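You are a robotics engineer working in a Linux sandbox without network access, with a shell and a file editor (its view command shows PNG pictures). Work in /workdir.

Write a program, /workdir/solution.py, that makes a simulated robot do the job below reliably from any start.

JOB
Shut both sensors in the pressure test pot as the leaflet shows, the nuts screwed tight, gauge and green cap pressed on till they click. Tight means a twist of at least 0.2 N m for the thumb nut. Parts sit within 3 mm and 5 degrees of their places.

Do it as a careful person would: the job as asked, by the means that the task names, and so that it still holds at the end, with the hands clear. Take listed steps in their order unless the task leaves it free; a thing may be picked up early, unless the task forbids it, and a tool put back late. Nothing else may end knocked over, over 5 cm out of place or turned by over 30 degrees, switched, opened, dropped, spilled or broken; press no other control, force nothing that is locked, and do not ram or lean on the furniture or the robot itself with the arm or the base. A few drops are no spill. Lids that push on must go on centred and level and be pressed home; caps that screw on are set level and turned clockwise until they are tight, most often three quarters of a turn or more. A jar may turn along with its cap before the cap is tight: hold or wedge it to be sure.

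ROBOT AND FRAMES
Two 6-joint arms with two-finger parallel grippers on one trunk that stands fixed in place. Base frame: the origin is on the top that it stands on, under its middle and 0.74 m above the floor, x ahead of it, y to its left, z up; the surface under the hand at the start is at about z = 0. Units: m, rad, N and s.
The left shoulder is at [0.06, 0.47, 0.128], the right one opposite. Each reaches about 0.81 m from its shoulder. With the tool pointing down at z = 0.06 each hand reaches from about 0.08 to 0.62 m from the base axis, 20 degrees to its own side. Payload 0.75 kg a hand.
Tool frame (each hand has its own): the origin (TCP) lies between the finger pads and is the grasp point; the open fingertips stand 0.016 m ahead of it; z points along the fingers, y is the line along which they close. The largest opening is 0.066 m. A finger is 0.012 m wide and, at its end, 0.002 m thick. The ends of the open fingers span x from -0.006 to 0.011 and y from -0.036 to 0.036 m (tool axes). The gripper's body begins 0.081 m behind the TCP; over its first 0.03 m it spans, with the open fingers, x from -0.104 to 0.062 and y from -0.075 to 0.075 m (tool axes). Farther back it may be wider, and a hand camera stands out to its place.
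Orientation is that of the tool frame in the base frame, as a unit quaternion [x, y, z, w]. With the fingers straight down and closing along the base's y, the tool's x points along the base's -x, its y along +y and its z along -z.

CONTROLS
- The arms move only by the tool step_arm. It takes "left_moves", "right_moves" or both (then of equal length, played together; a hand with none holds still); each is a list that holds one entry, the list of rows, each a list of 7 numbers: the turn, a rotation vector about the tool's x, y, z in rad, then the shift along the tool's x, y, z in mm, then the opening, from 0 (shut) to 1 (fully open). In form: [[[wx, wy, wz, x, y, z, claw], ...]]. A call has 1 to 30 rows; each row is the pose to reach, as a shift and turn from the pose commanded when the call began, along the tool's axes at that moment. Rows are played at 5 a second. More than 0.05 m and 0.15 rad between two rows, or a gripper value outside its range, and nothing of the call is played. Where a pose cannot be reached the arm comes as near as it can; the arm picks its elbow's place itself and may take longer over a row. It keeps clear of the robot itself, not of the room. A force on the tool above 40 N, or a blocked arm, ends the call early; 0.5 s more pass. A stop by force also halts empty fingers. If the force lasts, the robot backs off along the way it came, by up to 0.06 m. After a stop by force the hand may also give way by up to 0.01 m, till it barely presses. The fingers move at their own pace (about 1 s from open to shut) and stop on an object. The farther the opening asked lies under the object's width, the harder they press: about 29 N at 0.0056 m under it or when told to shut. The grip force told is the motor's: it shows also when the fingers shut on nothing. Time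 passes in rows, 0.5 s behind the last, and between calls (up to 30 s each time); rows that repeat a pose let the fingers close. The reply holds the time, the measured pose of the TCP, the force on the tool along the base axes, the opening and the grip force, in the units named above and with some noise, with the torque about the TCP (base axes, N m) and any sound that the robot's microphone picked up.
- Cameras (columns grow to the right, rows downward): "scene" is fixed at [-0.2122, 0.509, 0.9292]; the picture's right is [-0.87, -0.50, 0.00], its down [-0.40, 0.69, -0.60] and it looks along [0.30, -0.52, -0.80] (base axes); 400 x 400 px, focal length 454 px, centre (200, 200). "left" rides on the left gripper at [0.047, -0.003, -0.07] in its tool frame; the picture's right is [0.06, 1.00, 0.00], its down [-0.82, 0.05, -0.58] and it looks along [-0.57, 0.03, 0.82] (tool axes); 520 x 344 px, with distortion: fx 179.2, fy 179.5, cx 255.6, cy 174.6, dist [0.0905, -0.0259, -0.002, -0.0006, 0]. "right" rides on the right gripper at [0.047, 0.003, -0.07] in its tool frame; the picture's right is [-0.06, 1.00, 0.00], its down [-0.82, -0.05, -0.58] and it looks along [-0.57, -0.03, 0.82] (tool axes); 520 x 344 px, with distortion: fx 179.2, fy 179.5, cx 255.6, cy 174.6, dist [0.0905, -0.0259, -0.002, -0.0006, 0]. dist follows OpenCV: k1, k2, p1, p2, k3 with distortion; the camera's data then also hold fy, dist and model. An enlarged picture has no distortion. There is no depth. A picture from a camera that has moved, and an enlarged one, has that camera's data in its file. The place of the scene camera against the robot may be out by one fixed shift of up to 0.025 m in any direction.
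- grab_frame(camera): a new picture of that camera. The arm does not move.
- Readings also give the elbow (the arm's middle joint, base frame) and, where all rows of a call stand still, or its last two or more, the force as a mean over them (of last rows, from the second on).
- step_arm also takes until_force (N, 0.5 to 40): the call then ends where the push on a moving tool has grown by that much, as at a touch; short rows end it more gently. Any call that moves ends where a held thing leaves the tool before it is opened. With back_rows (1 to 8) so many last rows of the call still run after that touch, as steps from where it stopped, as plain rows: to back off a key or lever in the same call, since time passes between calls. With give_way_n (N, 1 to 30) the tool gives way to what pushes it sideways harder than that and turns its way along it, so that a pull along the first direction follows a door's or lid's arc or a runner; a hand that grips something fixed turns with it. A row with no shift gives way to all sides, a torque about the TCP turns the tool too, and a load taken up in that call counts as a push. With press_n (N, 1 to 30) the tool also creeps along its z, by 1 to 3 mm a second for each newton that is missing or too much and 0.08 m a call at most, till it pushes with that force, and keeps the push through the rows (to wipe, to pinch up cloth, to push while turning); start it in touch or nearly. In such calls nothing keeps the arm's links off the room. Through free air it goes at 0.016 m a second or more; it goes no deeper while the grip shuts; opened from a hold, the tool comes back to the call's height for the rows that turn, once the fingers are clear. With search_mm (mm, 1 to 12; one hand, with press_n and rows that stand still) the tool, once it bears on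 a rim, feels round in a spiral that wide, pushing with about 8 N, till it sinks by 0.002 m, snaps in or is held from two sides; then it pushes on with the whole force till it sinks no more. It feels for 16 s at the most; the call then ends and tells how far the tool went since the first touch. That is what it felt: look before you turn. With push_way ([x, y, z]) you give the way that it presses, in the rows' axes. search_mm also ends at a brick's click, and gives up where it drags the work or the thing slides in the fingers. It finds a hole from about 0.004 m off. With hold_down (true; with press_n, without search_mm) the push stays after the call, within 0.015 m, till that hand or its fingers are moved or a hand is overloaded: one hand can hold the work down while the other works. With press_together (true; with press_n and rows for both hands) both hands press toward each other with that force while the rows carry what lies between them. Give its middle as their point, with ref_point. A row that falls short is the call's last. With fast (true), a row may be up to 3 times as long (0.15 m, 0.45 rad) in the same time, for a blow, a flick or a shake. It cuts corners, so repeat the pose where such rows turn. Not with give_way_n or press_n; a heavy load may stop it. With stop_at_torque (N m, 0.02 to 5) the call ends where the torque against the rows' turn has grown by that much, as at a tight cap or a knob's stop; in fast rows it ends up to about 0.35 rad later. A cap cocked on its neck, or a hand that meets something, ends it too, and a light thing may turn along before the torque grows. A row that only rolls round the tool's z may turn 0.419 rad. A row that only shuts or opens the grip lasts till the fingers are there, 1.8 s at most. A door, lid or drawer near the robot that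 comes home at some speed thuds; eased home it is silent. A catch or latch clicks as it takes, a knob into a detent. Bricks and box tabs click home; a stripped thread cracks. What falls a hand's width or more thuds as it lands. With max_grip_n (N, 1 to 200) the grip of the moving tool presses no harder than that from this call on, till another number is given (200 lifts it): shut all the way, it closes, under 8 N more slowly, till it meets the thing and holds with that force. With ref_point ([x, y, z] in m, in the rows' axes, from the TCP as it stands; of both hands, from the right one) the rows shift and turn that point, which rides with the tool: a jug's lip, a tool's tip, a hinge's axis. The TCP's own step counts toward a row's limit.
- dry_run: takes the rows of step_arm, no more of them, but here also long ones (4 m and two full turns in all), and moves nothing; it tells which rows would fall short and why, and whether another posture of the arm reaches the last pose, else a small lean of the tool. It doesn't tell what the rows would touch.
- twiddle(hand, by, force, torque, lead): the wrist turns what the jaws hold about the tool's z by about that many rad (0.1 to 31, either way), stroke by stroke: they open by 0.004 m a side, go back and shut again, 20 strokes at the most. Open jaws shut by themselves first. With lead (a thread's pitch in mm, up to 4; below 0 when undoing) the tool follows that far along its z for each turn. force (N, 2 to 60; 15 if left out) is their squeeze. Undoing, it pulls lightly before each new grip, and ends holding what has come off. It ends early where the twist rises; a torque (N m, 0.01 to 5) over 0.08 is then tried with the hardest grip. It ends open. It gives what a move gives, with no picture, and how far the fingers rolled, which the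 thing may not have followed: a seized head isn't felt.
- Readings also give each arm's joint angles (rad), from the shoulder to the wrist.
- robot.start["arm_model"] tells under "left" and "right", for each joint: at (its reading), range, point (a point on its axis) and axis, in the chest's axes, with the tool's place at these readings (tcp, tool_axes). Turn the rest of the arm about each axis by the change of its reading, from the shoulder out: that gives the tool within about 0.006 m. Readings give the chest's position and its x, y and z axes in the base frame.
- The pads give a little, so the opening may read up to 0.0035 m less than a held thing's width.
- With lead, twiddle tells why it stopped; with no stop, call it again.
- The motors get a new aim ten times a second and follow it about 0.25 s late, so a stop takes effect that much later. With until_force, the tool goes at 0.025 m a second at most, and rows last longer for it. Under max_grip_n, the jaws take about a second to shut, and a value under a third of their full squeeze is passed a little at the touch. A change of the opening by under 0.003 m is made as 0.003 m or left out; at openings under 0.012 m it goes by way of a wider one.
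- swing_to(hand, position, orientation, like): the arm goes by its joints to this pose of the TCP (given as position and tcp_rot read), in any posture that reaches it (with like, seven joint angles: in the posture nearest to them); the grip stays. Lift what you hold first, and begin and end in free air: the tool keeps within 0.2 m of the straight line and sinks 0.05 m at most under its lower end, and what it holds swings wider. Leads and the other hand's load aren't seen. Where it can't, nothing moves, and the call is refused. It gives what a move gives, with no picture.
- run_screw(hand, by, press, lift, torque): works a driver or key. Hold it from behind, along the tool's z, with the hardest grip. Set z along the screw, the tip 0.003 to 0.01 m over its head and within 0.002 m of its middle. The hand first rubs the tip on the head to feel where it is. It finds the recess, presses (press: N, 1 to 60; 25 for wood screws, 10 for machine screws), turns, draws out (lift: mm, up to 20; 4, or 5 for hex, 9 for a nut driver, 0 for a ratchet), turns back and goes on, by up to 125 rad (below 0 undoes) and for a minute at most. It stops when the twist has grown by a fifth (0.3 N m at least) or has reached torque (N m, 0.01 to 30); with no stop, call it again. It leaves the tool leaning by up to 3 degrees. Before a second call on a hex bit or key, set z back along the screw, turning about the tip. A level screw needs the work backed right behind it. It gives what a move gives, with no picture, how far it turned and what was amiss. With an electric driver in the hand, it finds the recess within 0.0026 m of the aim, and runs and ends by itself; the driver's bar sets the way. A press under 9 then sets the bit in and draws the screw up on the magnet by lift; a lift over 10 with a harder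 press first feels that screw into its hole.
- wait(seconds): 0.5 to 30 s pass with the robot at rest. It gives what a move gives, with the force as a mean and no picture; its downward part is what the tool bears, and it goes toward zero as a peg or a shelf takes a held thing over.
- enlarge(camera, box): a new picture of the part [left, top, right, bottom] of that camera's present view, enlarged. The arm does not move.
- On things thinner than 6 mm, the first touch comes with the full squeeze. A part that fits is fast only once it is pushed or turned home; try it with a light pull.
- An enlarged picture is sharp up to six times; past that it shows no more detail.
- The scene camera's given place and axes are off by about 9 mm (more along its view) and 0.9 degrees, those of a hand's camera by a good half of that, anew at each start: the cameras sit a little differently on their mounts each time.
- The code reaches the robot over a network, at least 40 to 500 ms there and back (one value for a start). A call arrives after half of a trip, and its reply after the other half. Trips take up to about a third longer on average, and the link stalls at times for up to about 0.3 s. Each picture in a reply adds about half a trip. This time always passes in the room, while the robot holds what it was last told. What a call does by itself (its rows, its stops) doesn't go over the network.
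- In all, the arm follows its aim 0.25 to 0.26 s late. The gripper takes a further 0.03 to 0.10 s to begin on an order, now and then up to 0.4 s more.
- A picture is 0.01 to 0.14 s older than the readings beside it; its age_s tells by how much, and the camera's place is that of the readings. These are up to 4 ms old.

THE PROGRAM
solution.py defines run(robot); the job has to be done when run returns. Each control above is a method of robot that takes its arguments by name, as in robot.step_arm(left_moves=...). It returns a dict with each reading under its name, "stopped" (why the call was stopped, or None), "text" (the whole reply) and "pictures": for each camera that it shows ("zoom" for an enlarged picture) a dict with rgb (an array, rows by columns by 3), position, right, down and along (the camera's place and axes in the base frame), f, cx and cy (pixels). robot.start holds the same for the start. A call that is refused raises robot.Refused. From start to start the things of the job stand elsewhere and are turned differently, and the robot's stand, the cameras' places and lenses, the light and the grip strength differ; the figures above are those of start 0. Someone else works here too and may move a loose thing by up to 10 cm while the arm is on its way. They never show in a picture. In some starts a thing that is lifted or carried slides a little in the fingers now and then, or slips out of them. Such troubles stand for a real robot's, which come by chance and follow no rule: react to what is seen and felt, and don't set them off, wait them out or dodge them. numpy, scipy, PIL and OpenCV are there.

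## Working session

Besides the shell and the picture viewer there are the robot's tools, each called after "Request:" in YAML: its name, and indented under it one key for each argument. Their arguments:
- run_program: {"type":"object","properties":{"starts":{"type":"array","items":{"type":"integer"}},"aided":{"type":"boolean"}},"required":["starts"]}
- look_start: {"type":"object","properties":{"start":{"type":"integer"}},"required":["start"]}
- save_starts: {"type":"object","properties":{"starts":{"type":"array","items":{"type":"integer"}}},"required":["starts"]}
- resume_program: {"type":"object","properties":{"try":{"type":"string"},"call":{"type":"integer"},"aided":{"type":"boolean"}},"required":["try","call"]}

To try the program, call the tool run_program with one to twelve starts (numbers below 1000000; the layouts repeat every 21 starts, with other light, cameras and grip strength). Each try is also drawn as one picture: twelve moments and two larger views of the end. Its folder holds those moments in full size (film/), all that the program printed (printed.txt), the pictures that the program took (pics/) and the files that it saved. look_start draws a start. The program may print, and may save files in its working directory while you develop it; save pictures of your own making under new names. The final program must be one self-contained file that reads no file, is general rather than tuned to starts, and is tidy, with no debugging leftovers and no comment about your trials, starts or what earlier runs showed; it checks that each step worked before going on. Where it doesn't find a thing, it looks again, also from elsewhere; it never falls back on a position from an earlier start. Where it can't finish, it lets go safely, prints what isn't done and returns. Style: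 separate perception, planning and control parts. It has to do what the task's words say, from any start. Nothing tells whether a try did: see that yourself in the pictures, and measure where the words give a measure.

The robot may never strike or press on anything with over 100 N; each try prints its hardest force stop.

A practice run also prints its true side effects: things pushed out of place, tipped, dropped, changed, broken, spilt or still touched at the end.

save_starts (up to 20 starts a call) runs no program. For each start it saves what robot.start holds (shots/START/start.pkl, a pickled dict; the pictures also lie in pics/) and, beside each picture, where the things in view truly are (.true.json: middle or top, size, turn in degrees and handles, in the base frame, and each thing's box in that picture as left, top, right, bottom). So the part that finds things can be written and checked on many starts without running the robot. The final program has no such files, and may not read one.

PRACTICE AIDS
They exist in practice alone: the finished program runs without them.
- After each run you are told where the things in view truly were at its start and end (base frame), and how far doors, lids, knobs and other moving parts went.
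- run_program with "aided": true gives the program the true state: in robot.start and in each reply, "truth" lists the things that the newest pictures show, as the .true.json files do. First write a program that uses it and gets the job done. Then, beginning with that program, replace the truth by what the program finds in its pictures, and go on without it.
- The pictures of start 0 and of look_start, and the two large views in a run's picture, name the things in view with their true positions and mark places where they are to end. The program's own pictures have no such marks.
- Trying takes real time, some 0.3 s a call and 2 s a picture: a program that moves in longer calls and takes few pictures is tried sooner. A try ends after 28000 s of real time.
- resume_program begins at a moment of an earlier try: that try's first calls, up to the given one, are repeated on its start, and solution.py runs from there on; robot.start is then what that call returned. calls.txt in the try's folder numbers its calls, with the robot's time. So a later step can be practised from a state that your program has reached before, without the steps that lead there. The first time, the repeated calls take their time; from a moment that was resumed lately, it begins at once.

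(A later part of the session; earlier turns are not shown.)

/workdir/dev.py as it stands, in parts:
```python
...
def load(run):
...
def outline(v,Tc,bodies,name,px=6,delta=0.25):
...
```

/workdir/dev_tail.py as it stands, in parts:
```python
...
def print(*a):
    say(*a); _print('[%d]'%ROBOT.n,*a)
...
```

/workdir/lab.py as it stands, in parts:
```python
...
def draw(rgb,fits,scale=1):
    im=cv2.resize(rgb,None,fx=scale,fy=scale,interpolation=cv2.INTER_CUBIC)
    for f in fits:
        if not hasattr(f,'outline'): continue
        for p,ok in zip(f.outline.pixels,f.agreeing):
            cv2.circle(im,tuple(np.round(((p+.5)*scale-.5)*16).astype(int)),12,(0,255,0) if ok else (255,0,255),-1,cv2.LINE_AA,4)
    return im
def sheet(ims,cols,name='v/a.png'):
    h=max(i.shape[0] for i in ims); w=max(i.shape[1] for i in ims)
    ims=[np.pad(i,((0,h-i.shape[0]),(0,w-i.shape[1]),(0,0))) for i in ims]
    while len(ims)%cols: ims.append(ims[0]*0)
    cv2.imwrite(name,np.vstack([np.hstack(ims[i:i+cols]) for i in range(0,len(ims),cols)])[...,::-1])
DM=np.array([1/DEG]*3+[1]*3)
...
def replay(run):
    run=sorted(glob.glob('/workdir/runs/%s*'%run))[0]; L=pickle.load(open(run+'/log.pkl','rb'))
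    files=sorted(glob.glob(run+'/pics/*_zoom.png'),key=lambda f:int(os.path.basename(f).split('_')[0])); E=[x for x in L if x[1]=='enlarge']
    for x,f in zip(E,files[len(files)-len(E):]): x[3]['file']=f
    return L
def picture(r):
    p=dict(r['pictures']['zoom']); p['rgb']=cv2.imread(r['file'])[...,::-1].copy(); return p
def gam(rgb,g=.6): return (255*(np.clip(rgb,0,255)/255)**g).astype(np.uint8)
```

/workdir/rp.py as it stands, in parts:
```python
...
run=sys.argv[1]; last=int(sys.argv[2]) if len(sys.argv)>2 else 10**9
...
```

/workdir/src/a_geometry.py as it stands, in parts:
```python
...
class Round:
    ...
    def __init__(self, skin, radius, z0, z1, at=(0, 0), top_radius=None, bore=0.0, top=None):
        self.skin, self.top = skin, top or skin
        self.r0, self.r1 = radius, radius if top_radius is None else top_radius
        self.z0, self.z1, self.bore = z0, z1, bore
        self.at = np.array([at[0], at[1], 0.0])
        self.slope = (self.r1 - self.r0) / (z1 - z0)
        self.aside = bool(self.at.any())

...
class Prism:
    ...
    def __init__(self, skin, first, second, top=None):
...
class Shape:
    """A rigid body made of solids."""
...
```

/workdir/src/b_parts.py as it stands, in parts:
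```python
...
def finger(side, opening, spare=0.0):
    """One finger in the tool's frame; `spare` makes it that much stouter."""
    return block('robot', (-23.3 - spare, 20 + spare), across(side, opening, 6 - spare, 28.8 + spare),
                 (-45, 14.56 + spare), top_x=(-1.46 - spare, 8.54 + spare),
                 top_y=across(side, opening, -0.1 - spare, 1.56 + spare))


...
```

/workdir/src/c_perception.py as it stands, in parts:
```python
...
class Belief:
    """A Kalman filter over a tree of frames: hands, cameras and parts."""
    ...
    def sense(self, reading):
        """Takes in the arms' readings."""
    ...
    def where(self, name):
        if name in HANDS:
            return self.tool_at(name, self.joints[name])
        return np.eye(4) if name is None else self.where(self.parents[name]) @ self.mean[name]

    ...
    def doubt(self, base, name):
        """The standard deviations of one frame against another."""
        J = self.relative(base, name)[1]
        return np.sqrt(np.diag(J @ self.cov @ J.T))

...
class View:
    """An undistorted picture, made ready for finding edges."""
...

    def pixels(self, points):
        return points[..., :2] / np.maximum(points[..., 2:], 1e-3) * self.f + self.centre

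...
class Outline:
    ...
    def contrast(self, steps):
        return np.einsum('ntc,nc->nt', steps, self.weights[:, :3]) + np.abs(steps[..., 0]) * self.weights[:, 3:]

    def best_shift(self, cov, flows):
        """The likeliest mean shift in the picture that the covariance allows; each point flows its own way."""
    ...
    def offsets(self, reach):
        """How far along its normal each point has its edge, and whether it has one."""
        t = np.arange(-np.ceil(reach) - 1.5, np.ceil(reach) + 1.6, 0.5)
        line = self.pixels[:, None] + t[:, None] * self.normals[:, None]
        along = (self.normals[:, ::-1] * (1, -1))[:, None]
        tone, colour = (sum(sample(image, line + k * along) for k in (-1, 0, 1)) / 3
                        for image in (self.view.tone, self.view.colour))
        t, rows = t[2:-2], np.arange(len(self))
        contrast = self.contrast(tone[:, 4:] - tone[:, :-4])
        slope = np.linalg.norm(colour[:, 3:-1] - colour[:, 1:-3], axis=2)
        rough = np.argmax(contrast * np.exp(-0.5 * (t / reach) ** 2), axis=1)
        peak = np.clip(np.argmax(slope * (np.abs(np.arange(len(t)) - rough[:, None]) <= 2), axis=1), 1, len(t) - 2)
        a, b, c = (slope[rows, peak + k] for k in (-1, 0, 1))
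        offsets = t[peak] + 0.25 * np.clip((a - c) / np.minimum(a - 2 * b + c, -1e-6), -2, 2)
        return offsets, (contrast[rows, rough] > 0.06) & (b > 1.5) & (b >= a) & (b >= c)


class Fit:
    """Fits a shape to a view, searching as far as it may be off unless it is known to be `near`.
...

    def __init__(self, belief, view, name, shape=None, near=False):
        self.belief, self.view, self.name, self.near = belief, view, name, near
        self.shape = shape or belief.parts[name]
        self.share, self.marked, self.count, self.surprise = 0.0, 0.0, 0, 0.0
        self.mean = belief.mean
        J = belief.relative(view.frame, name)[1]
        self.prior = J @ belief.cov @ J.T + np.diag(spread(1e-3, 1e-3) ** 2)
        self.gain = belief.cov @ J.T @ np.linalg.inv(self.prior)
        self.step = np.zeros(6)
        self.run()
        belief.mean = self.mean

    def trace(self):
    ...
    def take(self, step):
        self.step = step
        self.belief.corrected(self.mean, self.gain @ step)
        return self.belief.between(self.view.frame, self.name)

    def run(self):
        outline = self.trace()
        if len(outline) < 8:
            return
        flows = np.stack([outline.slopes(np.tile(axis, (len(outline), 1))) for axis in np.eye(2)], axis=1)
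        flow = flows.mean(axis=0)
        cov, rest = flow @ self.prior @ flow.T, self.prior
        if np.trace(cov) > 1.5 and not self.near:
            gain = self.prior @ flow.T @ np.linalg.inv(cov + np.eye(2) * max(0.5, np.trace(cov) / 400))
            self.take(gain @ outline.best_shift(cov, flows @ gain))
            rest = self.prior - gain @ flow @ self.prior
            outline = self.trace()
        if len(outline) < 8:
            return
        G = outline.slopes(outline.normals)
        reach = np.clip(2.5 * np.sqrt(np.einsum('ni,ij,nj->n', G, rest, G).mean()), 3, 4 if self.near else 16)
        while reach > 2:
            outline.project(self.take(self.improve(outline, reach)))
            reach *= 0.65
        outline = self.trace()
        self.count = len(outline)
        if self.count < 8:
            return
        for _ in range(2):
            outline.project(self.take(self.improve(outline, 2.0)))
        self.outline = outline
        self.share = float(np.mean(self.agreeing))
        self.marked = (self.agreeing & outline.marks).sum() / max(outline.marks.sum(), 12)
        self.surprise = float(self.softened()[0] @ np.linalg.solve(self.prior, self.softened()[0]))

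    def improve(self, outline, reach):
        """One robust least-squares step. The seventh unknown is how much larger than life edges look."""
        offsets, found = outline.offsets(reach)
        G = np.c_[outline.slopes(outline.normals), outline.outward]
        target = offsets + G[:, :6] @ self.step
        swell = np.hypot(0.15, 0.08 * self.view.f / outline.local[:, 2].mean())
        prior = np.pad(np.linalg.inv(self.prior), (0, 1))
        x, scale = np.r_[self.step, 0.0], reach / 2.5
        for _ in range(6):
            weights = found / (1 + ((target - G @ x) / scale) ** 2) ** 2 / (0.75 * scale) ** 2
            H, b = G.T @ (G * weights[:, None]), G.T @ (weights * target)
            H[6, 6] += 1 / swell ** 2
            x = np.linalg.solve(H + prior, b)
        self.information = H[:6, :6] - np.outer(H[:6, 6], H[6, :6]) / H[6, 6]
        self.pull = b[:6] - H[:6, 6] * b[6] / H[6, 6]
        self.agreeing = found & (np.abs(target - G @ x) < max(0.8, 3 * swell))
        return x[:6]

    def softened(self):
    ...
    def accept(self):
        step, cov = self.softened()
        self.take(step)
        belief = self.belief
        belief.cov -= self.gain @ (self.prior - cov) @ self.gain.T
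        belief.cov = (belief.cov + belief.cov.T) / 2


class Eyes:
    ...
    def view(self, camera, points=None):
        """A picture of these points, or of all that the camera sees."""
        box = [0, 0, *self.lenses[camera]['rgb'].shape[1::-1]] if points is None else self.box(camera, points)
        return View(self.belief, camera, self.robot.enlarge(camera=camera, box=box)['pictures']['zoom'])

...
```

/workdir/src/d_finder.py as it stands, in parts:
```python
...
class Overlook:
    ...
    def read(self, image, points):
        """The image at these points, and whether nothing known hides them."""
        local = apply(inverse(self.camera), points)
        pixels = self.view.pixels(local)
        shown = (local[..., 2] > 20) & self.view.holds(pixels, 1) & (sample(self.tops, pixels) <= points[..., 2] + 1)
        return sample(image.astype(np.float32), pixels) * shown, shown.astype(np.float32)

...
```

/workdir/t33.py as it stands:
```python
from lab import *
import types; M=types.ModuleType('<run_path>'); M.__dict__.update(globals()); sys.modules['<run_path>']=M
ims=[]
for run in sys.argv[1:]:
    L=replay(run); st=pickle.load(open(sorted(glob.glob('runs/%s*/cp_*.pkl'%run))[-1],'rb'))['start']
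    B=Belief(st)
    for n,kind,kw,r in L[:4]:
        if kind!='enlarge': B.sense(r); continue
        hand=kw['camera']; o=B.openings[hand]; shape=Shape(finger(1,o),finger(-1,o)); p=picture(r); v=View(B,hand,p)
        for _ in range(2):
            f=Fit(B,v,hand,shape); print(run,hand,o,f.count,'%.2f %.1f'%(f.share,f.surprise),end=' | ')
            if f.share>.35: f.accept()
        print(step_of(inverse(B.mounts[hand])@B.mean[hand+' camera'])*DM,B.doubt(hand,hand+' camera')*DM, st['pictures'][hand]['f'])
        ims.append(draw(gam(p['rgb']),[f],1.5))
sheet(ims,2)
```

View /workdir/v/a.png

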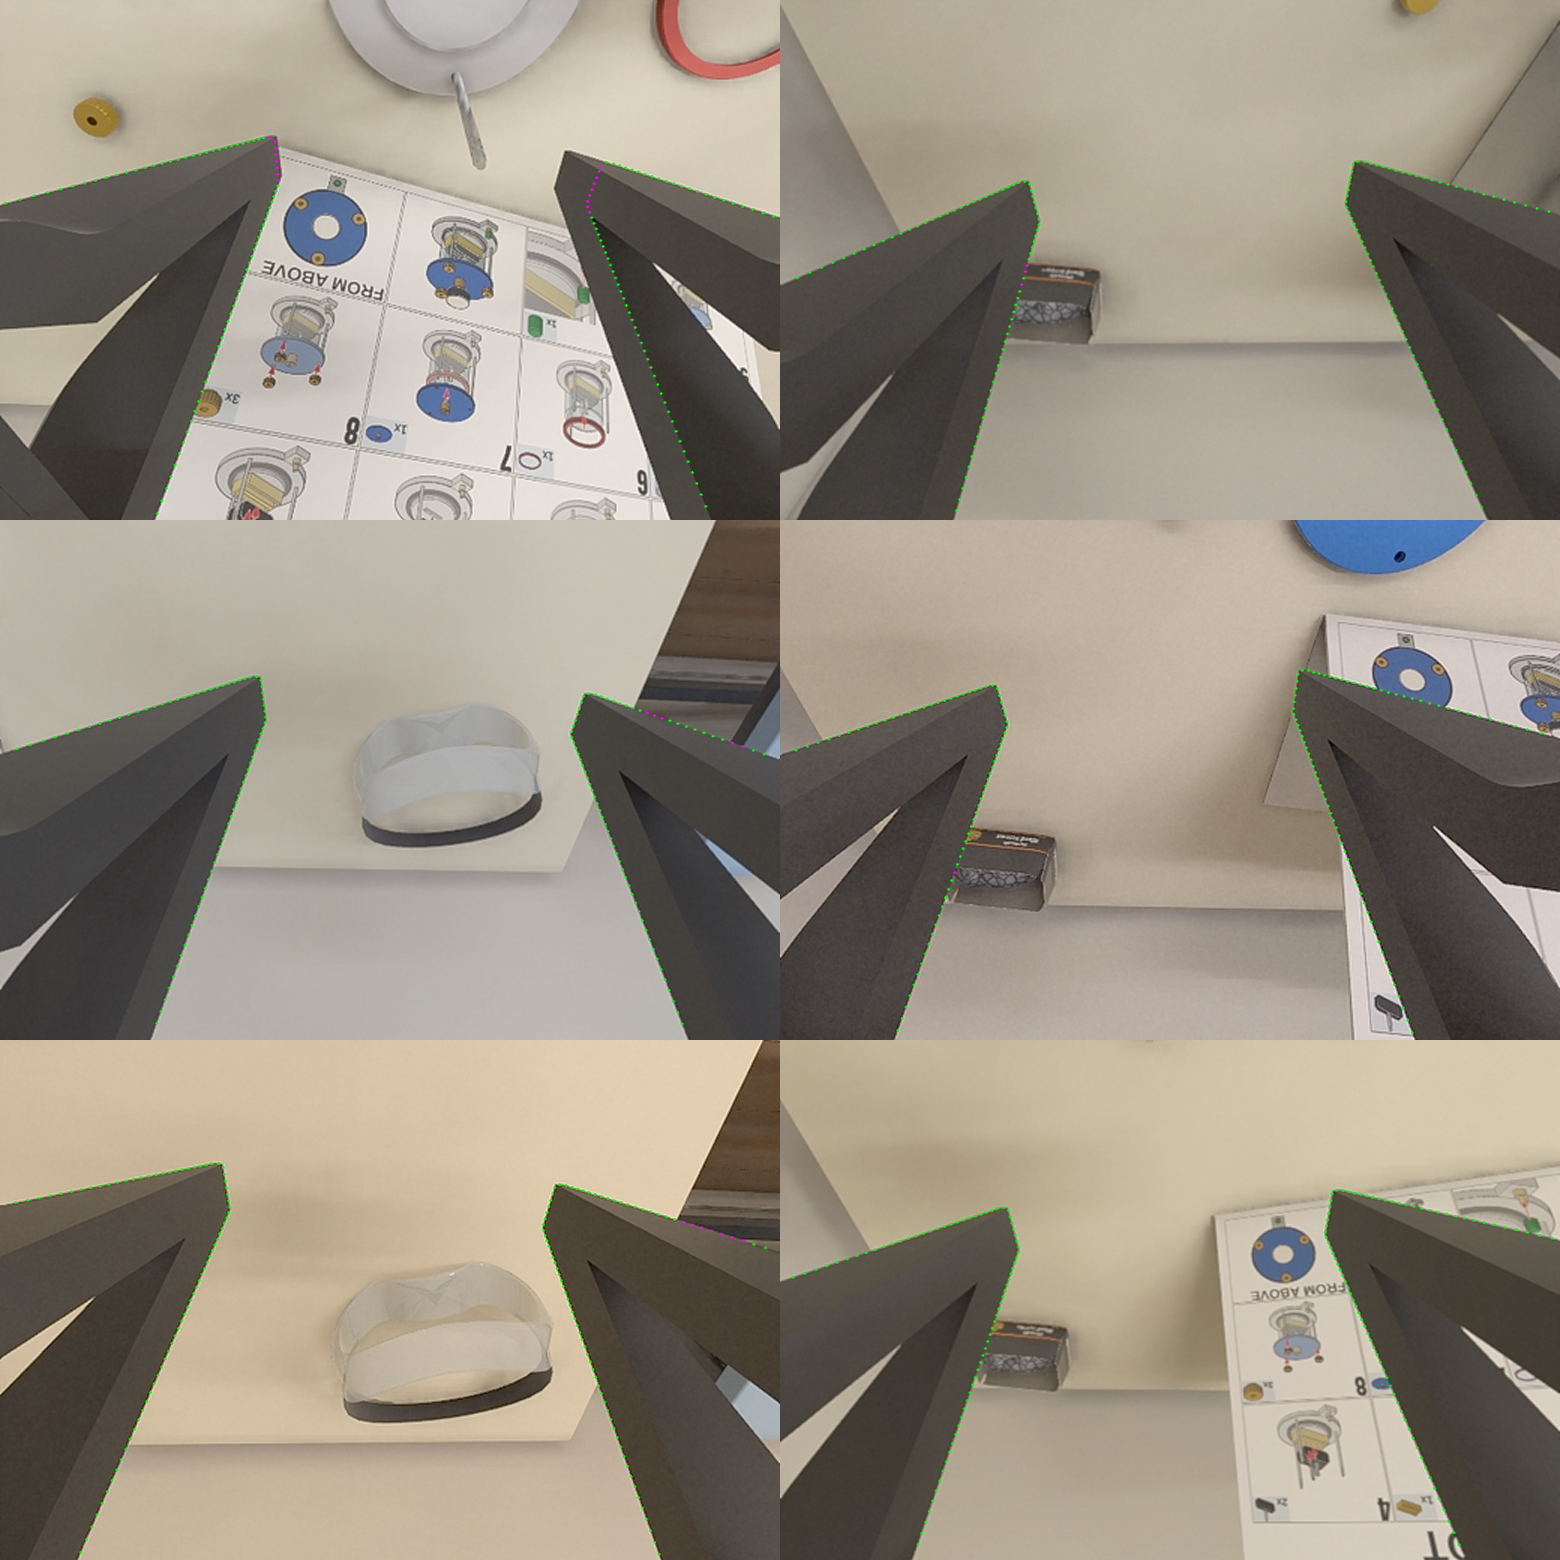

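```bash
cd /workdir && cat > ed.py <<'E'
def sub(f,a,b,n=1):
    s=open(f).read(); assert s.count(a)>=1,(f,a); assert n!=1 or s.count(a)==1,(f,a,s.count(a)); open(f,'w').write(s.replace(a,b))
def between(f,a,b,new):
    s=open(f).read(); i=s.index(a); j=s.index(b,i) if b else len(s); open(f,'w').write(s[:i]+new+s[j:])
A,B_,C,D,E_,F,G=['/workdir/src/%s.py'%n for n in 'a_geometry b_parts c_perception d_finder e_planning f_control g_job'.split()]
E
python3 - <<'E'
from ed import *
sub(C,"""        return offsets, (contrast[rows, rough] > 0.06) & (b > 1.5) & (b >= a) & (b >= c)""",
"""        return offsets, contrast[rows, rough] * ((contrast[rows, rough] > 0.06) & (b > 1.5) & (b >= a) & (b >= c))""")
sub(C,'"""How far along its normal each point has its edge, and whether it has one."""','"""How far along its normal each point has its edge, and that edge\'s contrast if it has one."""')
sub(C,"""        offsets, found = outline.offsets(reach)
""","""        offsets, contrast = outline.offsets(reach)
        found = contrast > 0
""")
sub(C,"""        return x[:6]
""","""        self.strength = float(np.mean(np.minimum(contrast, 0.4) * self.agreeing))
        return x[:6]
""")
sub(C,"""    def __init__(self, belief, view, name, shape=None, near=False):""","""    def __init__(self, belief, view, name, shape=None, near=False, start=np.zeros(6)):""")
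sub(C,"self.share, self.marked, self.count, self.surprise = 0.0, 0.0, 0, 0.0","self.share, self.marked, self.count, self.surprise, self.strength = 0.0, 0.0, 0, 0.0, 0.0")
sub(C,"""        self.step = np.zeros(6)
        self.run()
        belief.mean = self.mean
""","""        self.take(start)
        self.run()
        belief.mean = self.mean

    def or_better(self):
        \"\"\"The strongest of this fit and of those that begin at the corners of its doubt.\"\"\"
        sizes, axes = np.linalg.eigh(self.prior[3:, 3:])
        corners = {tuple(np.where(sizes > 1, signs, 0)) for signs in itertools.product((-1.2, 1.2), repeat=3)}
        gain = self.prior[:, 3:] @ axes / np.sqrt(sizes)
        fits = [Fit(self.belief, self.view, self.name, self.shape, start=gain @ corner) for corner in sorted(corners)]
        return max([self] + fits, key=lambda fit: fit.strength * (fit.count >= 12) - 0.001 * fit.surprise)
""")
sub(C,"self.take(gain @ outline.best_shift(cov, flows @ gain))","self.take(self.step + gain @ outline.best_shift(cov, flows @ gain))")
sub(C,"""        for _ in range(2):
            fit = Fit(self.belief, view, hand, shape)
            if fit.share > 0.35:
                fit.accept()""","""        for _ in range(2):
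            fit = Fit(self.belief, view, hand, shape).or_better()
            if fit.share > 0.5:
                fit.accept()""")
E
sed -i 's/f=Fit(B,v,hand,shape); print(run,hand,o,f.count,/f=Fit(B,v,hand,shape).or_better(); print(run,hand,o,f.count,"%.2f"%f.strength,/' t33.py; sed -i "s#glob.glob('runs/%s\*/cp_\*.pkl'%run)#glob.glob('runs/%s/cp_*.pkl'%run)#" t33.py; time python3 t33.py 038_start1 038_start0 038_start3 038_start2 035_start1 035_start3 035_start7 035_start8 035_start12 035_start15; python3 rp.py 038_start1 28; cut -c1-250 runs/rp/log.txt | tail -12
```

```text
038_start1 left 66.0 149 0.34 0.89 6.6 | 038_start1 left 66.0 148 0.34 0.89 0.0 | [-0.46  0.92 -0.87 -9.91  0.35  3.27] [0.08 0.09 0.06 0.15 0.19 0.27] 179.2
038_start1 right 66.0 143 0.38 0.98 1.4 | 038_start1 right 66.0 143 0.38 0.98 0.0 | [ 0.   -0.42  0.27 -4.56 -3.24  1.17] [0.08 0.1  0.06 0.17 0.14 0.16] 179.2
038_start0 left 66.0 143 0.37 0.97 1.3 | 038_start0 left 66.0 142 0.37 0.96 0.0 | [ 0.17  0.04  0.22 -6.07 -1.5   1.68] [0.08 0.09 0.06 0.16 0.14 0.16] 179.2
038_start0 right 66.0 148 0.38 0.99 1.8 | 038_start0 right 66.0 147 0.38 0.99 0.0 | [ 0.15 -0.07 -0.51  3.82  1.17 -5.2 ] [0.08 0.09 0.06 0.15 0.15 0.19] 179.2
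038_start3 left 65.9 153 0.38 0.95 1.4 | 038_start3 left 65.9 152 0.38 0.95 0.0 | [ 0.02  0.44 -0.24 -0.22  3.88  4.17] [0.08 0.08 0.06 0.14 0.14 0.16] 179.2
038_start3 right 65.9 148 0.39 1.00 0.9 | 038_start3 right 65.9 148 0.39 1.00 0.0 | [ 0.43 -0.27 -0.36 -0.69  0.33  1.74] [0.08 0.09 0.06 0.15 0.14 0.16] 179.2
038_start2 left 66.0 145 0.38 0.98 1.1 | 038_start2 left 66.0 146 0.38 0.98 0.0 | [ 0.56  0.21 -0.17  3.05 -1.02 -0.85] [0.08 0.09 0.06 0.16 0.15 0.17] 179.2
038_start2 right 66.0 151 0.36 0.95 1.6 | 038_start2 right 66.0 151 0.36 0.95 0.0 | [ 0.08 -0.22  0.29 -2.97  1.15  6.16] [0.08 0.08 0.06 0.14 0.14 0.15] 179.2
035_start1 left 66.0 149 0.34 0.89 6.6 | 035_start1 left 66.0 148 0.34 0.89 0.0 | [-0.46  0.92 -0.87 -9.91  0.35  3.27] [0.08 0.09 0.06 0.15 0.19 0.27] 179.2
035_start1 right 66.0 143 0.38 0.98 1.4 | 035_start1 right 66.0 143 0.38 0.98 0.0 | [ 0.01 -0.42  0.27 -4.56 -3.24  1.17] [0.08 0.1  0.06 0.17 0.14 0.16] 179.2
035_start3 left 65.9 153 0.38 0.95 1.4 | 035_start3 left 65.9 152 0.38 0.95 0.0 | [ 0.02  0.44 -0.24 -0.22  3.88  4.17] [0.08 0.08 0.06 0.14 0.14 0.16] 179.2
035_start3 right 65.9 148 0.39 1.00 0.9 | 035_start3 right 65.9 148 0.39 1.00 0.0 | [ 0.43 -0.27 -0.36 -0.68  0.32  1.74] [0.08 0.09 0.06 0.15 0.14 0.16] 179.2
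035_start7 left 66.0 176 0.32 0.81 4.8 | 035_start7 left 66.0 175 0.31 0.82 0.0 | [ -0.04   0.37  -0.25   1.78   1.94 -12.24] [0.08 0.09 0.06 0.16 0.14 0.09] 179.2
035_start7 right 66.0 159 0.37 0.96 1.3 | 035_start7 right 66.0 159 0.37 0.96 0.0 | [ 0.29  0.07  0.41 -2.74  4.16 -1.44] [0.08 0.08 0.06 0.14 0.15 0.17] 179.2
035_start8 left 66.0 173 0.34 0.85 3.5 | 035_start8 left 66.0 173 0.34 0.85 0.0 | [ 0.43  0.38 -0.72  1.92  7.22 -3.2 ] [0.08 0.08 0.06 0.14 0.15 0.19] 179.2
035_start8 right 66.0 148 0.38 0.99 0.4 | 035_start8 right 66.0 148 0.38 0.99 0.0 | [ 0.02 -0.2  -0.32 -0.68 -0.61 -1.31] [0.08 0.09 0.06 0.16 0.15 0.17] 179.2
035_start12 left 66.0 159 0.39 0.99 2.7 | 035_start12 left 66.0 159 0.39 0.99 0.0 | [-0.12  0.25 -0.21 -0.61  7.18  6.16] [0.08 0.08 0.06 0.13 0.14 0.15] 179.2
035_start12 right 66.0 145 0.38 0.99 2.6 | 035_start12 right 66.0 145 0.38 0.99 0.0 | [-0.05 -0.96  0.09 -3.49 -1.81 -3.55] [0.08 0.09 0.06 0.16 0.15 0.18] 179.2
035_start15 left 66.0 148 0.39 0.99 2.6 | 035_start15 left 66.0 148 0.39 0.99 0.0 | [ 0.54  0.33  0.17 -1.15 -0.09  7.73] [0.08 0.09 0.06 0.14 0.14 0.14] 179.2
035_start15 right 66.0 140 0.38 0.99 1.5 | 035_start15 right 66.0 140 0.38 0.99 0.0 | [-0.02 -0.51 -0.32  3.98 -3.23 -1.96] [0.09 0.1  0.06 0.17 0.15 0.18] 179.2
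diverged at 28: step_arm
[21|46s]   votes {'upper seal': 9, 'lower seal': 8, 'cradle': 7, 'barrel': 6, 'base': 5, 'lid': 5, 'gauge': 4, 'nut 1': 4, 'nut 2': 2, 'nut 3': 4, 'cap': 3, 'holder': 1, 'sensor 1': 3, 'sensor 2': 2}
[21|46s] errors upper seal [ 4. -6. -1.] lower seal [ 4. -5. -0.] cradle [ 4. -5. -0.] barrel [ 5. -5.  0.] base [ 4. -7.  0.] lid [ 3. -6.  0.] gauge [ 3. -6. -0.] nut 1 [ 4. -5. -0.] nut 2 [ 4. -6.  0.] nut 3 [ 4. -6.  0.] cap [ 4. -7. -0.] holder 
[21|46s]    left [ 0.74  1.3  -4.21 -1.47  0.19 -1.71  0.   -0.76  2.15  0.18  0.67  0.  ] cam [-0.12  0.45 -0.96 -9.16  1.14  2.22] fr [-12. -12.  12. -12.  12. -12.] [0.98 1.17 0.5  1.04 0.97 1.64]
[21|46s]    right [ 0.93 -0.85  0.64 -3.58 -1.2   0.52  0.    0.49 -0.2   0.51 -0.4   0.  ] cam [ 0.15 -0.12  0.34 -5.03 -3.04  1.07] fr [  9.46  12.   -11.69   0.37  -6.76  12.  ] [0.85 1.26 1.16 1.02 0.99 1.19]
[21|46s] CHECKPOINT 21
[21|46s] ===== put in the lower seal
[22|53s] pick lower seal left at [ 22.29 160.76  25.72] lean 10 q [ 1.77  0.02  2.33 -0.2   0.74  1.18]
[25|58s]   look left lower seal:222/0.94/7
[28|62s] DONE? lower seal [-207.38 -185.52   -5.32] tilt 0.4 yaw 83.4 truth {'centre': [0.053, 0.201, 0.012], 'yaw': -75.0, 'tilt': 0, 'foot_top_z': [0.009, 0.015]}
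[28|62s] errors upper seal [ 4. -6. -1.] lower seal [  3. -15.  -0.] cradle [ 5. -5. -0.] barrel [ 5. -5.  0.] base [ 4. -7.  0.] lid [ 3. -6.  0.] gauge [ 3. -6. -0.] nut 1 [ 4. -6. -0.] nut 2 [ 4. -6.  0.] nut 3 [ 4. -6.  0.] cap [ 4. -7. -0.] hold
[28|62s]    left [ 0.75  1.35 -4.13 -1.49  0.22 -1.74  0.   -0.73  1.98  0.13  0.75  0.  ] cam [-0.15  0.47 -0.96 -9.18  1.09  2.23] fr [  7.46  12.   -12.   -12.    12.    12.  ] [1.18 1.19 0.76 1.06 0.96 1.8 ]
[28|62s]    right [ 0.9  -0.87  0.65 -3.58 -1.21  0.52  0.    0.5  -0.19  0.51 -0.4   0.  ] cam [ 0.16 -0.12  0.34 -5.03 -3.04  1.07] fr [  8.3   12.   -12.    -1.1   -4.57  12.  ] [0.86 1.19 1.15 1.02 0.98 1.19]
real	0m6.560s
user	0m6.506s
sys	0m0.737s
```

```bash
cd /workdir && cat > t34.py <<'E'
from lab import *
import types; M=types.ModuleType('<run_path>'); M.__dict__.update(globals()); sys.modules['<run_path>']=M
ims=[]
for run in sys.argv[1:]:
    L=replay(run); st=pickle.load(open(sorted(glob.glob('runs/%s/cp_*.pkl'%run))[-1],'rb'))['start']
    B=Belief(st)
    for n,kind,kw,r in L[:2]:
        if kind!='enlarge': B.sense(r); continue
        hand=kw['camera']; o=B.openings[hand]; shape=Shape(finger(1,o),finger(-1,o)); p=picture(r); v=View(B,hand,p)
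        f0=Fit(B,v,hand,shape); res=[]
        sizes, axes = np.linalg.eigh(f0.prior[3:, 3:]); gain = f0.prior[:, 3:] @ axes / np.sqrt(sizes)
        for c in itertools.product((-1.5,0,1.5),repeat=3):
            f=Fit(B,v,hand,shape,start=gain@c); res.append((f.strength,f.share,f.count,f.surprise,c,f))
        res.sort(key=lambda x:-x[0])
        for x in res[:8]: print(run,np.array(x[:4]),x[4],x[5].step*DM)
        ims+=[draw(gam(p['rgb']),[f],1.5) for f in (f0,res[0][-1])]
sheet(ims,2)
E
python3 t34.py 038_start1 035_start7 035_start8
```

```text
038_start1 [  0.34   0.89 149.     6.66] (-1.5, -1.5, 1.5) [ 0.28  0.44  1.25  3.22  8.4  -2.07]
038_start1 [  0.34   0.89 149.     6.62] (-1.5, -1.5, 0) [ 0.28  0.44  1.24  3.22  8.4  -2.07]
038_start1 [  0.34   0.89 149.     6.61] (-1.5, -1.5, -1.5) [ 0.28  0.44  1.24  3.22  8.4  -2.07]
038_start1 [  0.34   0.89 149.     6.64] (-1.5, 0, 0) [ 0.28  0.44  1.25  3.22  8.4  -2.07]
038_start1 [  0.34   0.89 149.     6.62] (-1.5, 1.5, 0) [ 0.28  0.44  1.24  3.22  8.4  -2.07]
038_start1 [  0.34   0.89 149.     6.61] (0, 0, 0) [ 0.28  0.44  1.24  3.22  8.4  -2.07]
038_start1 [  0.34   0.89 149.     6.62] (-1.5, 0, 1.5) [ 0.28  0.44  1.25  3.22  8.4  -2.08]
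038_start1 [  0.34   0.89 149.     6.61] (-1.5, 1.5, -1.5) [ 0.28  0.44  1.24  3.22  8.4  -2.08]
035_start7 [  0.32   0.81 176.     4.75] (1.5, 0, 0) [ 0.18  0.02  0.42 -5.52 -1.99 11.12]
035_start7 [  0.32   0.81 176.     4.78] (1.5, 1.5, 0) [ 0.18  0.02  0.43 -5.53 -1.99 11.16]
035_start7 [  0.32   0.81 176.     4.77] (1.5, 0, 1.5) [ 0.17  0.02  0.42 -5.53 -2.   11.17]
035_start7 [  0.31   0.82 175.     4.78] (1.5, 1.5, 1.5) [ 0.15  0.02  0.42 -5.54 -2.   11.2 ]
035_start7 [  0.31   0.82 175.     4.77] (1.5, -1.5, 0) [ 0.15  0.02  0.42 -5.54 -2.   11.2 ]
035_start7 [  0.31   0.82 175.     4.75] (1.5, -1.5, -1.5) [ 0.15  0.03  0.42 -5.53 -2.   11.16]
035_start7 [  0.31   0.82 175.     4.76] (1.5, 1.5, -1.5) [ 0.15  0.02  0.42 -5.53 -2.   11.15]
035_start7 [  0.31   0.82 175.     4.74] (1.5, 0, -1.5) [ 0.14  0.03  0.42 -5.53 -2.   11.16]
035_start8 [  0.34   0.86 173.     3.46] (0, 1.5, 1.5) [-0.13 -0.42  0.81  3.41 -2.67  6.26]
035_start8 [  0.34   0.85 173.     3.53] (1.5, -1.5, 0) [-0.13 -0.42  0.81  3.39 -2.67  6.41]
035_start8 [  0.34   0.85 173.     3.53] (0, 1.5, -1.5) [-0.13 -0.42  0.81  3.39 -2.67  6.42]
035_start8 [  0.34   0.85 173.     3.54] (0, -1.5, 0) [-0.12 -0.43  0.82  3.39 -2.67  6.42]
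035_start8 [  0.34   0.85 173.     3.51] (0, -1.5, -1.5) [-0.13 -0.42  0.81  3.39 -2.68  6.41]
035_start8 [  0.34   0.85 173.     3.52] (1.5, -1.5, 1.5) [-0.13 -0.42  0.81  3.39 -2.67  6.41]
035_start8 [  0.34   0.85 173.     3.51] (0, 0, 1.5) [-0.13 -0.42  0.81  3.39 -2.67  6.42]
035_start8 [  0.34   0.85 173.     3.54] (0, 1.5, 0) [-0.12 -0.43  0.81  3.39 -2.67  6.42]
```

View /workdir/v/a.png

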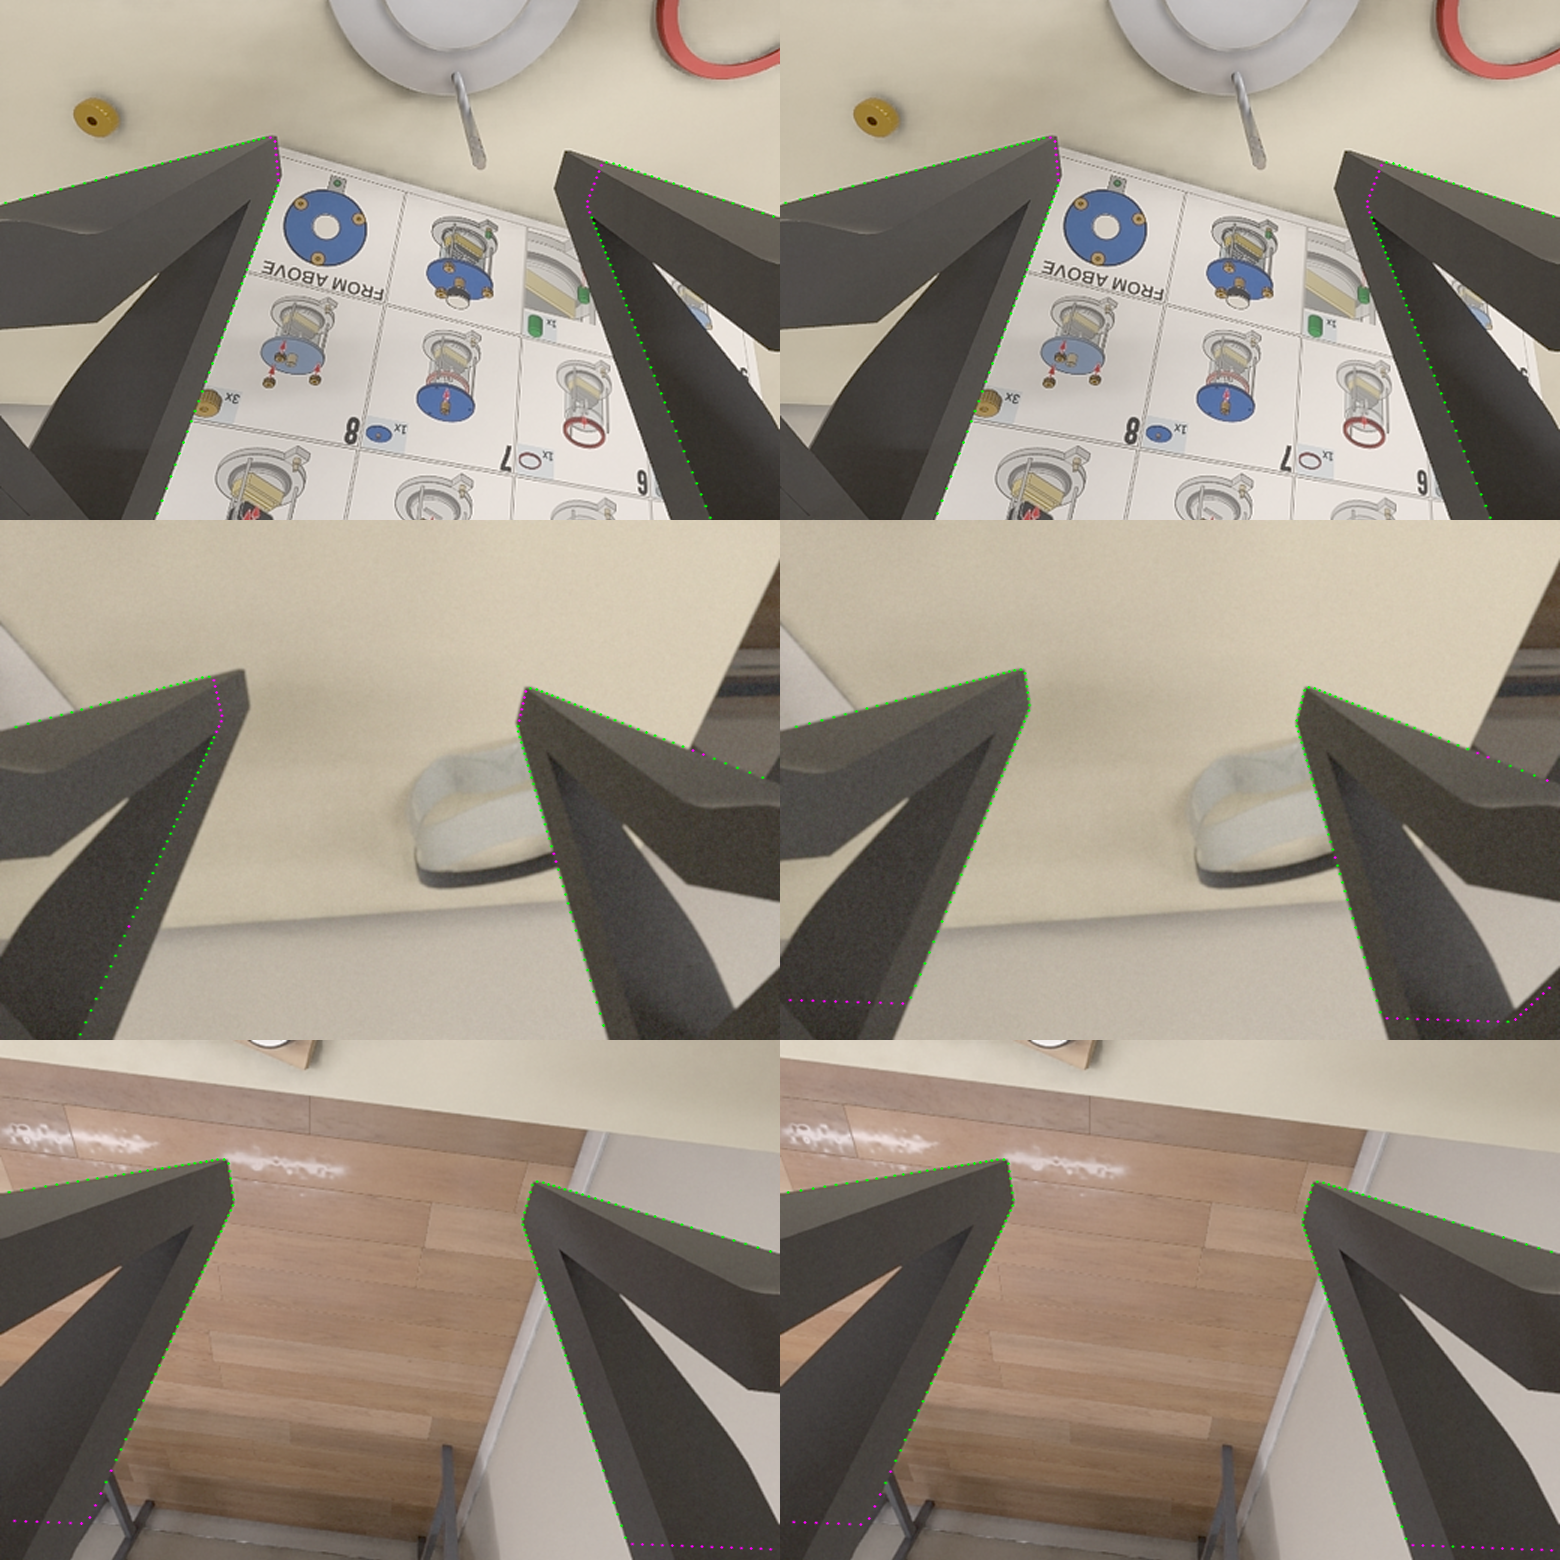

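```bash
cd /workdir && python3 - <<'E'
from ed import *
sub(C,"""        for _ in range(2):
            fit = Fit(self.belief, view, hand, shape).or_better()""","""        view.flatten_shadows()
        for _ in range(2):
            fit = Fit(self.belief, view, hand, shape).or_better()""")
sub(C,"""    def pixels(self, points):
        return points[..., :2]""","""    def flatten_shadows(self):
        \"\"\"Leaves no edges within what is dark.\"\"\"
        level = cv2.threshold((self.tone[..., 0] * 40).astype(np.uint8), 0, 1, cv2.THRESH_OTSU)[0] / 40
        self.tone[..., 0] = np.maximum(self.tone[..., 0], level - 0.1)

    def pixels(self, points):
        return points[..., :2]""")
E
sed -i 's/v=View(B,hand,p)$/v=View(B,hand,p); v.flatten_shadows()/' t33.py; python3 t33.py 038_start1 038_start0 038_start3 038_start2 035_start7 035_start8 035_start12 035_start15; python3 rp.py 038_start1 28; cut -c1-250 runs/rp/log.txt | tail -12
```

```text
038_start1 left 66.0 176 0.32 0.82 5.0 | 038_start1 left 66.0 176 0.32 0.82 0.0 | [-0.34 -0.7   0.14 -4.32  4.43 -9.77] [0.08 0.09 0.06 0.15 0.15 0.21] 179.2
038_start1 right 66.0 143 0.36 0.92 1.4 | 038_start1 right 66.0 143 0.36 0.92 0.0 | [-0.   -0.42  0.27 -4.56 -3.25  1.17] [0.08 0.1  0.06 0.17 0.14 0.16] 179.2
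038_start0 left 66.0 143 0.36 0.91 1.3 | 038_start0 left 66.0 142 0.36 0.91 0.0 | [ 0.17  0.09  0.2  -6.16 -1.5   1.67] [0.08 0.1  0.06 0.17 0.14 0.16] 179.2
038_start0 right 66.0 148 0.34 0.95 1.8 | 038_start0 right 66.0 148 0.34 0.95 0.0 | [ 0.15 -0.07 -0.51  3.83  1.18 -5.21] [0.08 0.09 0.06 0.15 0.15 0.19] 179.2
038_start3 left 65.9 152 0.38 0.94 1.4 | 038_start3 left 65.9 152 0.38 0.94 0.0 | [ 0.01  0.45 -0.25 -0.23  3.85  4.18] [0.08 0.08 0.06 0.14 0.15 0.16] 179.2
038_start3 right 65.9 148 0.37 0.95 0.9 | 038_start3 right 65.9 148 0.37 0.95 0.0 | [ 0.43 -0.27 -0.35 -0.68  0.33  1.74] [0.08 0.09 0.06 0.15 0.14 0.16] 179.2
038_start2 left 66.0 145 0.37 0.94 1.0 | 038_start2 left 66.0 145 0.37 0.94 0.0 | [ 0.5   0.22 -0.2   3.02 -1.12 -0.81] [0.09 0.09 0.06 0.16 0.15 0.17] 179.2
038_start2 right 66.0 151 0.34 0.91 1.6 | 038_start2 right 66.0 151 0.34 0.91 0.0 | [ 0.08 -0.22  0.29 -2.98  1.14  6.16] [0.08 0.08 0.06 0.14 0.14 0.15] 179.2
035_start7 left 66.0 176 0.31 0.77 5.0 | 035_start7 left 66.0 176 0.31 0.77 0.0 | [ -0.08   0.41  -0.27   1.71   1.98 -12.49] [0.09 0.09 0.06 0.17 0.17 0.22] 179.2
035_start7 right 66.0 159 0.34 0.87 1.2 | 035_start7 right 66.0 159 0.34 0.87 0.0 | [ 0.28  0.07  0.41 -2.73  4.13 -1.41] [0.08 0.08 0.06 0.14 0.15 0.17] 179.2
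035_start8 left 66.0 173 0.33 0.84 3.5 | 035_start8 left 66.0 173 0.33 0.84 0.0 | [ 0.42  0.38 -0.72  1.93  7.2  -3.17] [0.08 0.08 0.06 0.15 0.15 0.19] 179.2
035_start8 right 66.0 147 0.35 0.94 0.4 | 035_start8 right 66.0 147 0.35 0.94 0.0 | [ 0.04 -0.23 -0.32 -0.63 -0.6  -1.29] [0.09 0.1  0.06 0.17 0.15 0.17] 179.2
035_start12 left 66.0 159 0.36 0.94 2.7 | 035_start12 left 66.0 159 0.36 0.94 0.0 | [-0.1   0.23 -0.21 -0.57  7.21  6.16] [0.08 0.08 0.06 0.13 0.14 0.15] 179.2
035_start12 right 66.0 145 0.36 0.95 2.5 | 035_start12 right 66.0 145 0.36 0.95 0.0 | [-0.04 -0.94  0.09 -3.52 -1.8  -3.53] [0.09 0.1  0.06 0.17 0.15 0.18] 179.2
035_start15 left 66.0 148 0.39 0.97 2.5 | 035_start15 left 66.0 148 0.39 0.97 0.0 | [ 0.53  0.33  0.16 -1.16 -0.11  7.74] [0.08 0.09 0.06 0.14 0.14 0.14] 179.2
035_start15 right 66.0 142 0.35 0.95 1.5 | 035_start15 right 66.0 140 0.35 0.95 0.0 | [-0.03 -0.51 -0.32  3.98 -3.25 -1.96] [0.09 0.1  0.06 0.17 0.15 0.17] 179.2
diverged at 28: step_arm
[21|46s]   votes {'base': 8, 'upper seal': 9, 'lower seal': 8, 'cradle': 7, 'barrel': 6, 'lid': 5, 'gauge': 4, 'nut 1': 4, 'nut 2': 2, 'nut 3': 4, 'cap': 3, 'holder': 1, 'sensor 1': 3, 'sensor 2': 2}
[21|46s] errors base [ 5. -1.  0.] upper seal [ 6. -0. -1.] lower seal [ 5.  1. -0.] cradle [5. 1. 0.] barrel [6. 1. 0.] lid [ 4. -1.  0.] gauge [ 4. -1. -0.] nut 1 [ 5. -1. -0.] nut 2 [ 5. -2.  0.] nut 3 [ 5. -1. -0.] cap [ 5. -2. -0.] holder [ 4. -
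[21|46s]    left [ 0.79  0.32 -0.05 -1.66 -1.64 -0.31 -0.    0.39 -0.35 -0.34 -0.64 -0.  ] cam [-0.29 -0.64  0.17 -4.37  4.35 -9.46] fr [  5.94  12.   -12.   -12.    -7.81 -12.  ] [0.73 0.79 1.19 1.02 1.12 1.16]
[21|46s]    right [ 1.07  0.38 -0.42 -3.58 -1.18  0.72 -0.    0.01  0.04  0.02 -0.31  0.  ] cam [ 0.08 -0.11  0.35 -5.05 -3.16  1.29] fr [-12.   -12.    12.    -2.97   4.36  -6.29] [0.65 0.52 0.59 1.   1.02 0.88]
[21|46s] CHECKPOINT 21
[21|46s] ===== put in the lower seal
[22|53s] pick lower seal left at [ 15.49 176.57  25.66] lean 10 q [ 1.79 -0.03  2.36 -0.16  0.72  0.9 ]
[25|58s]   look left lower seal:215/0.96/11
[28|62s] DONE? lower seal [-217.09 -184.06   -5.26] tilt 0.3 yaw 83.3 truth {'centre': [0.053, 0.201, 0.012], 'yaw': -75.0, 'tilt': 0, 'foot_top_z': [0.009, 0.015]}
[28|62s] errors base [ 5. -1.  0.] upper seal [ 5.  0. -1.] lower seal [ 4.  1. -0.] cradle [5. 2. 0.] barrel [6. 1. 0.] lid [ 4. -0.  0.] gauge [ 4.  0. -0.] nut 1 [ 4. -0.  0.] nut 2 [ 5. -1. -0.] nut 3 [ 5. -1. -0.] cap [ 4. -1. -0.] holder [ 4. -
[28|62s]    left [ 0.67  0.12  0.3  -1.62 -1.59 -0.41 -0.    0.54 -0.66 -0.43 -0.6  -0.  ] cam [-0.32 -0.66  0.16 -4.35  4.3  -9.45] fr [ 12. -12.  12.  12. -12. -12.] [0.62 0.71 1.8  1.02 1.17 0.5 ]
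[28|62s]    right [ 1.12  0.52 -0.54 -3.56 -1.16  0.74 -0.   -0.04  0.06  0.   -0.32  0.  ] cam [ 0.08 -0.1   0.35 -5.06 -3.16  1.31] fr [-12.    -8.86  11.87  -4.51   2.55  -6.29] [0.66 0.5  0.59 1.   1.03 0.88]
```

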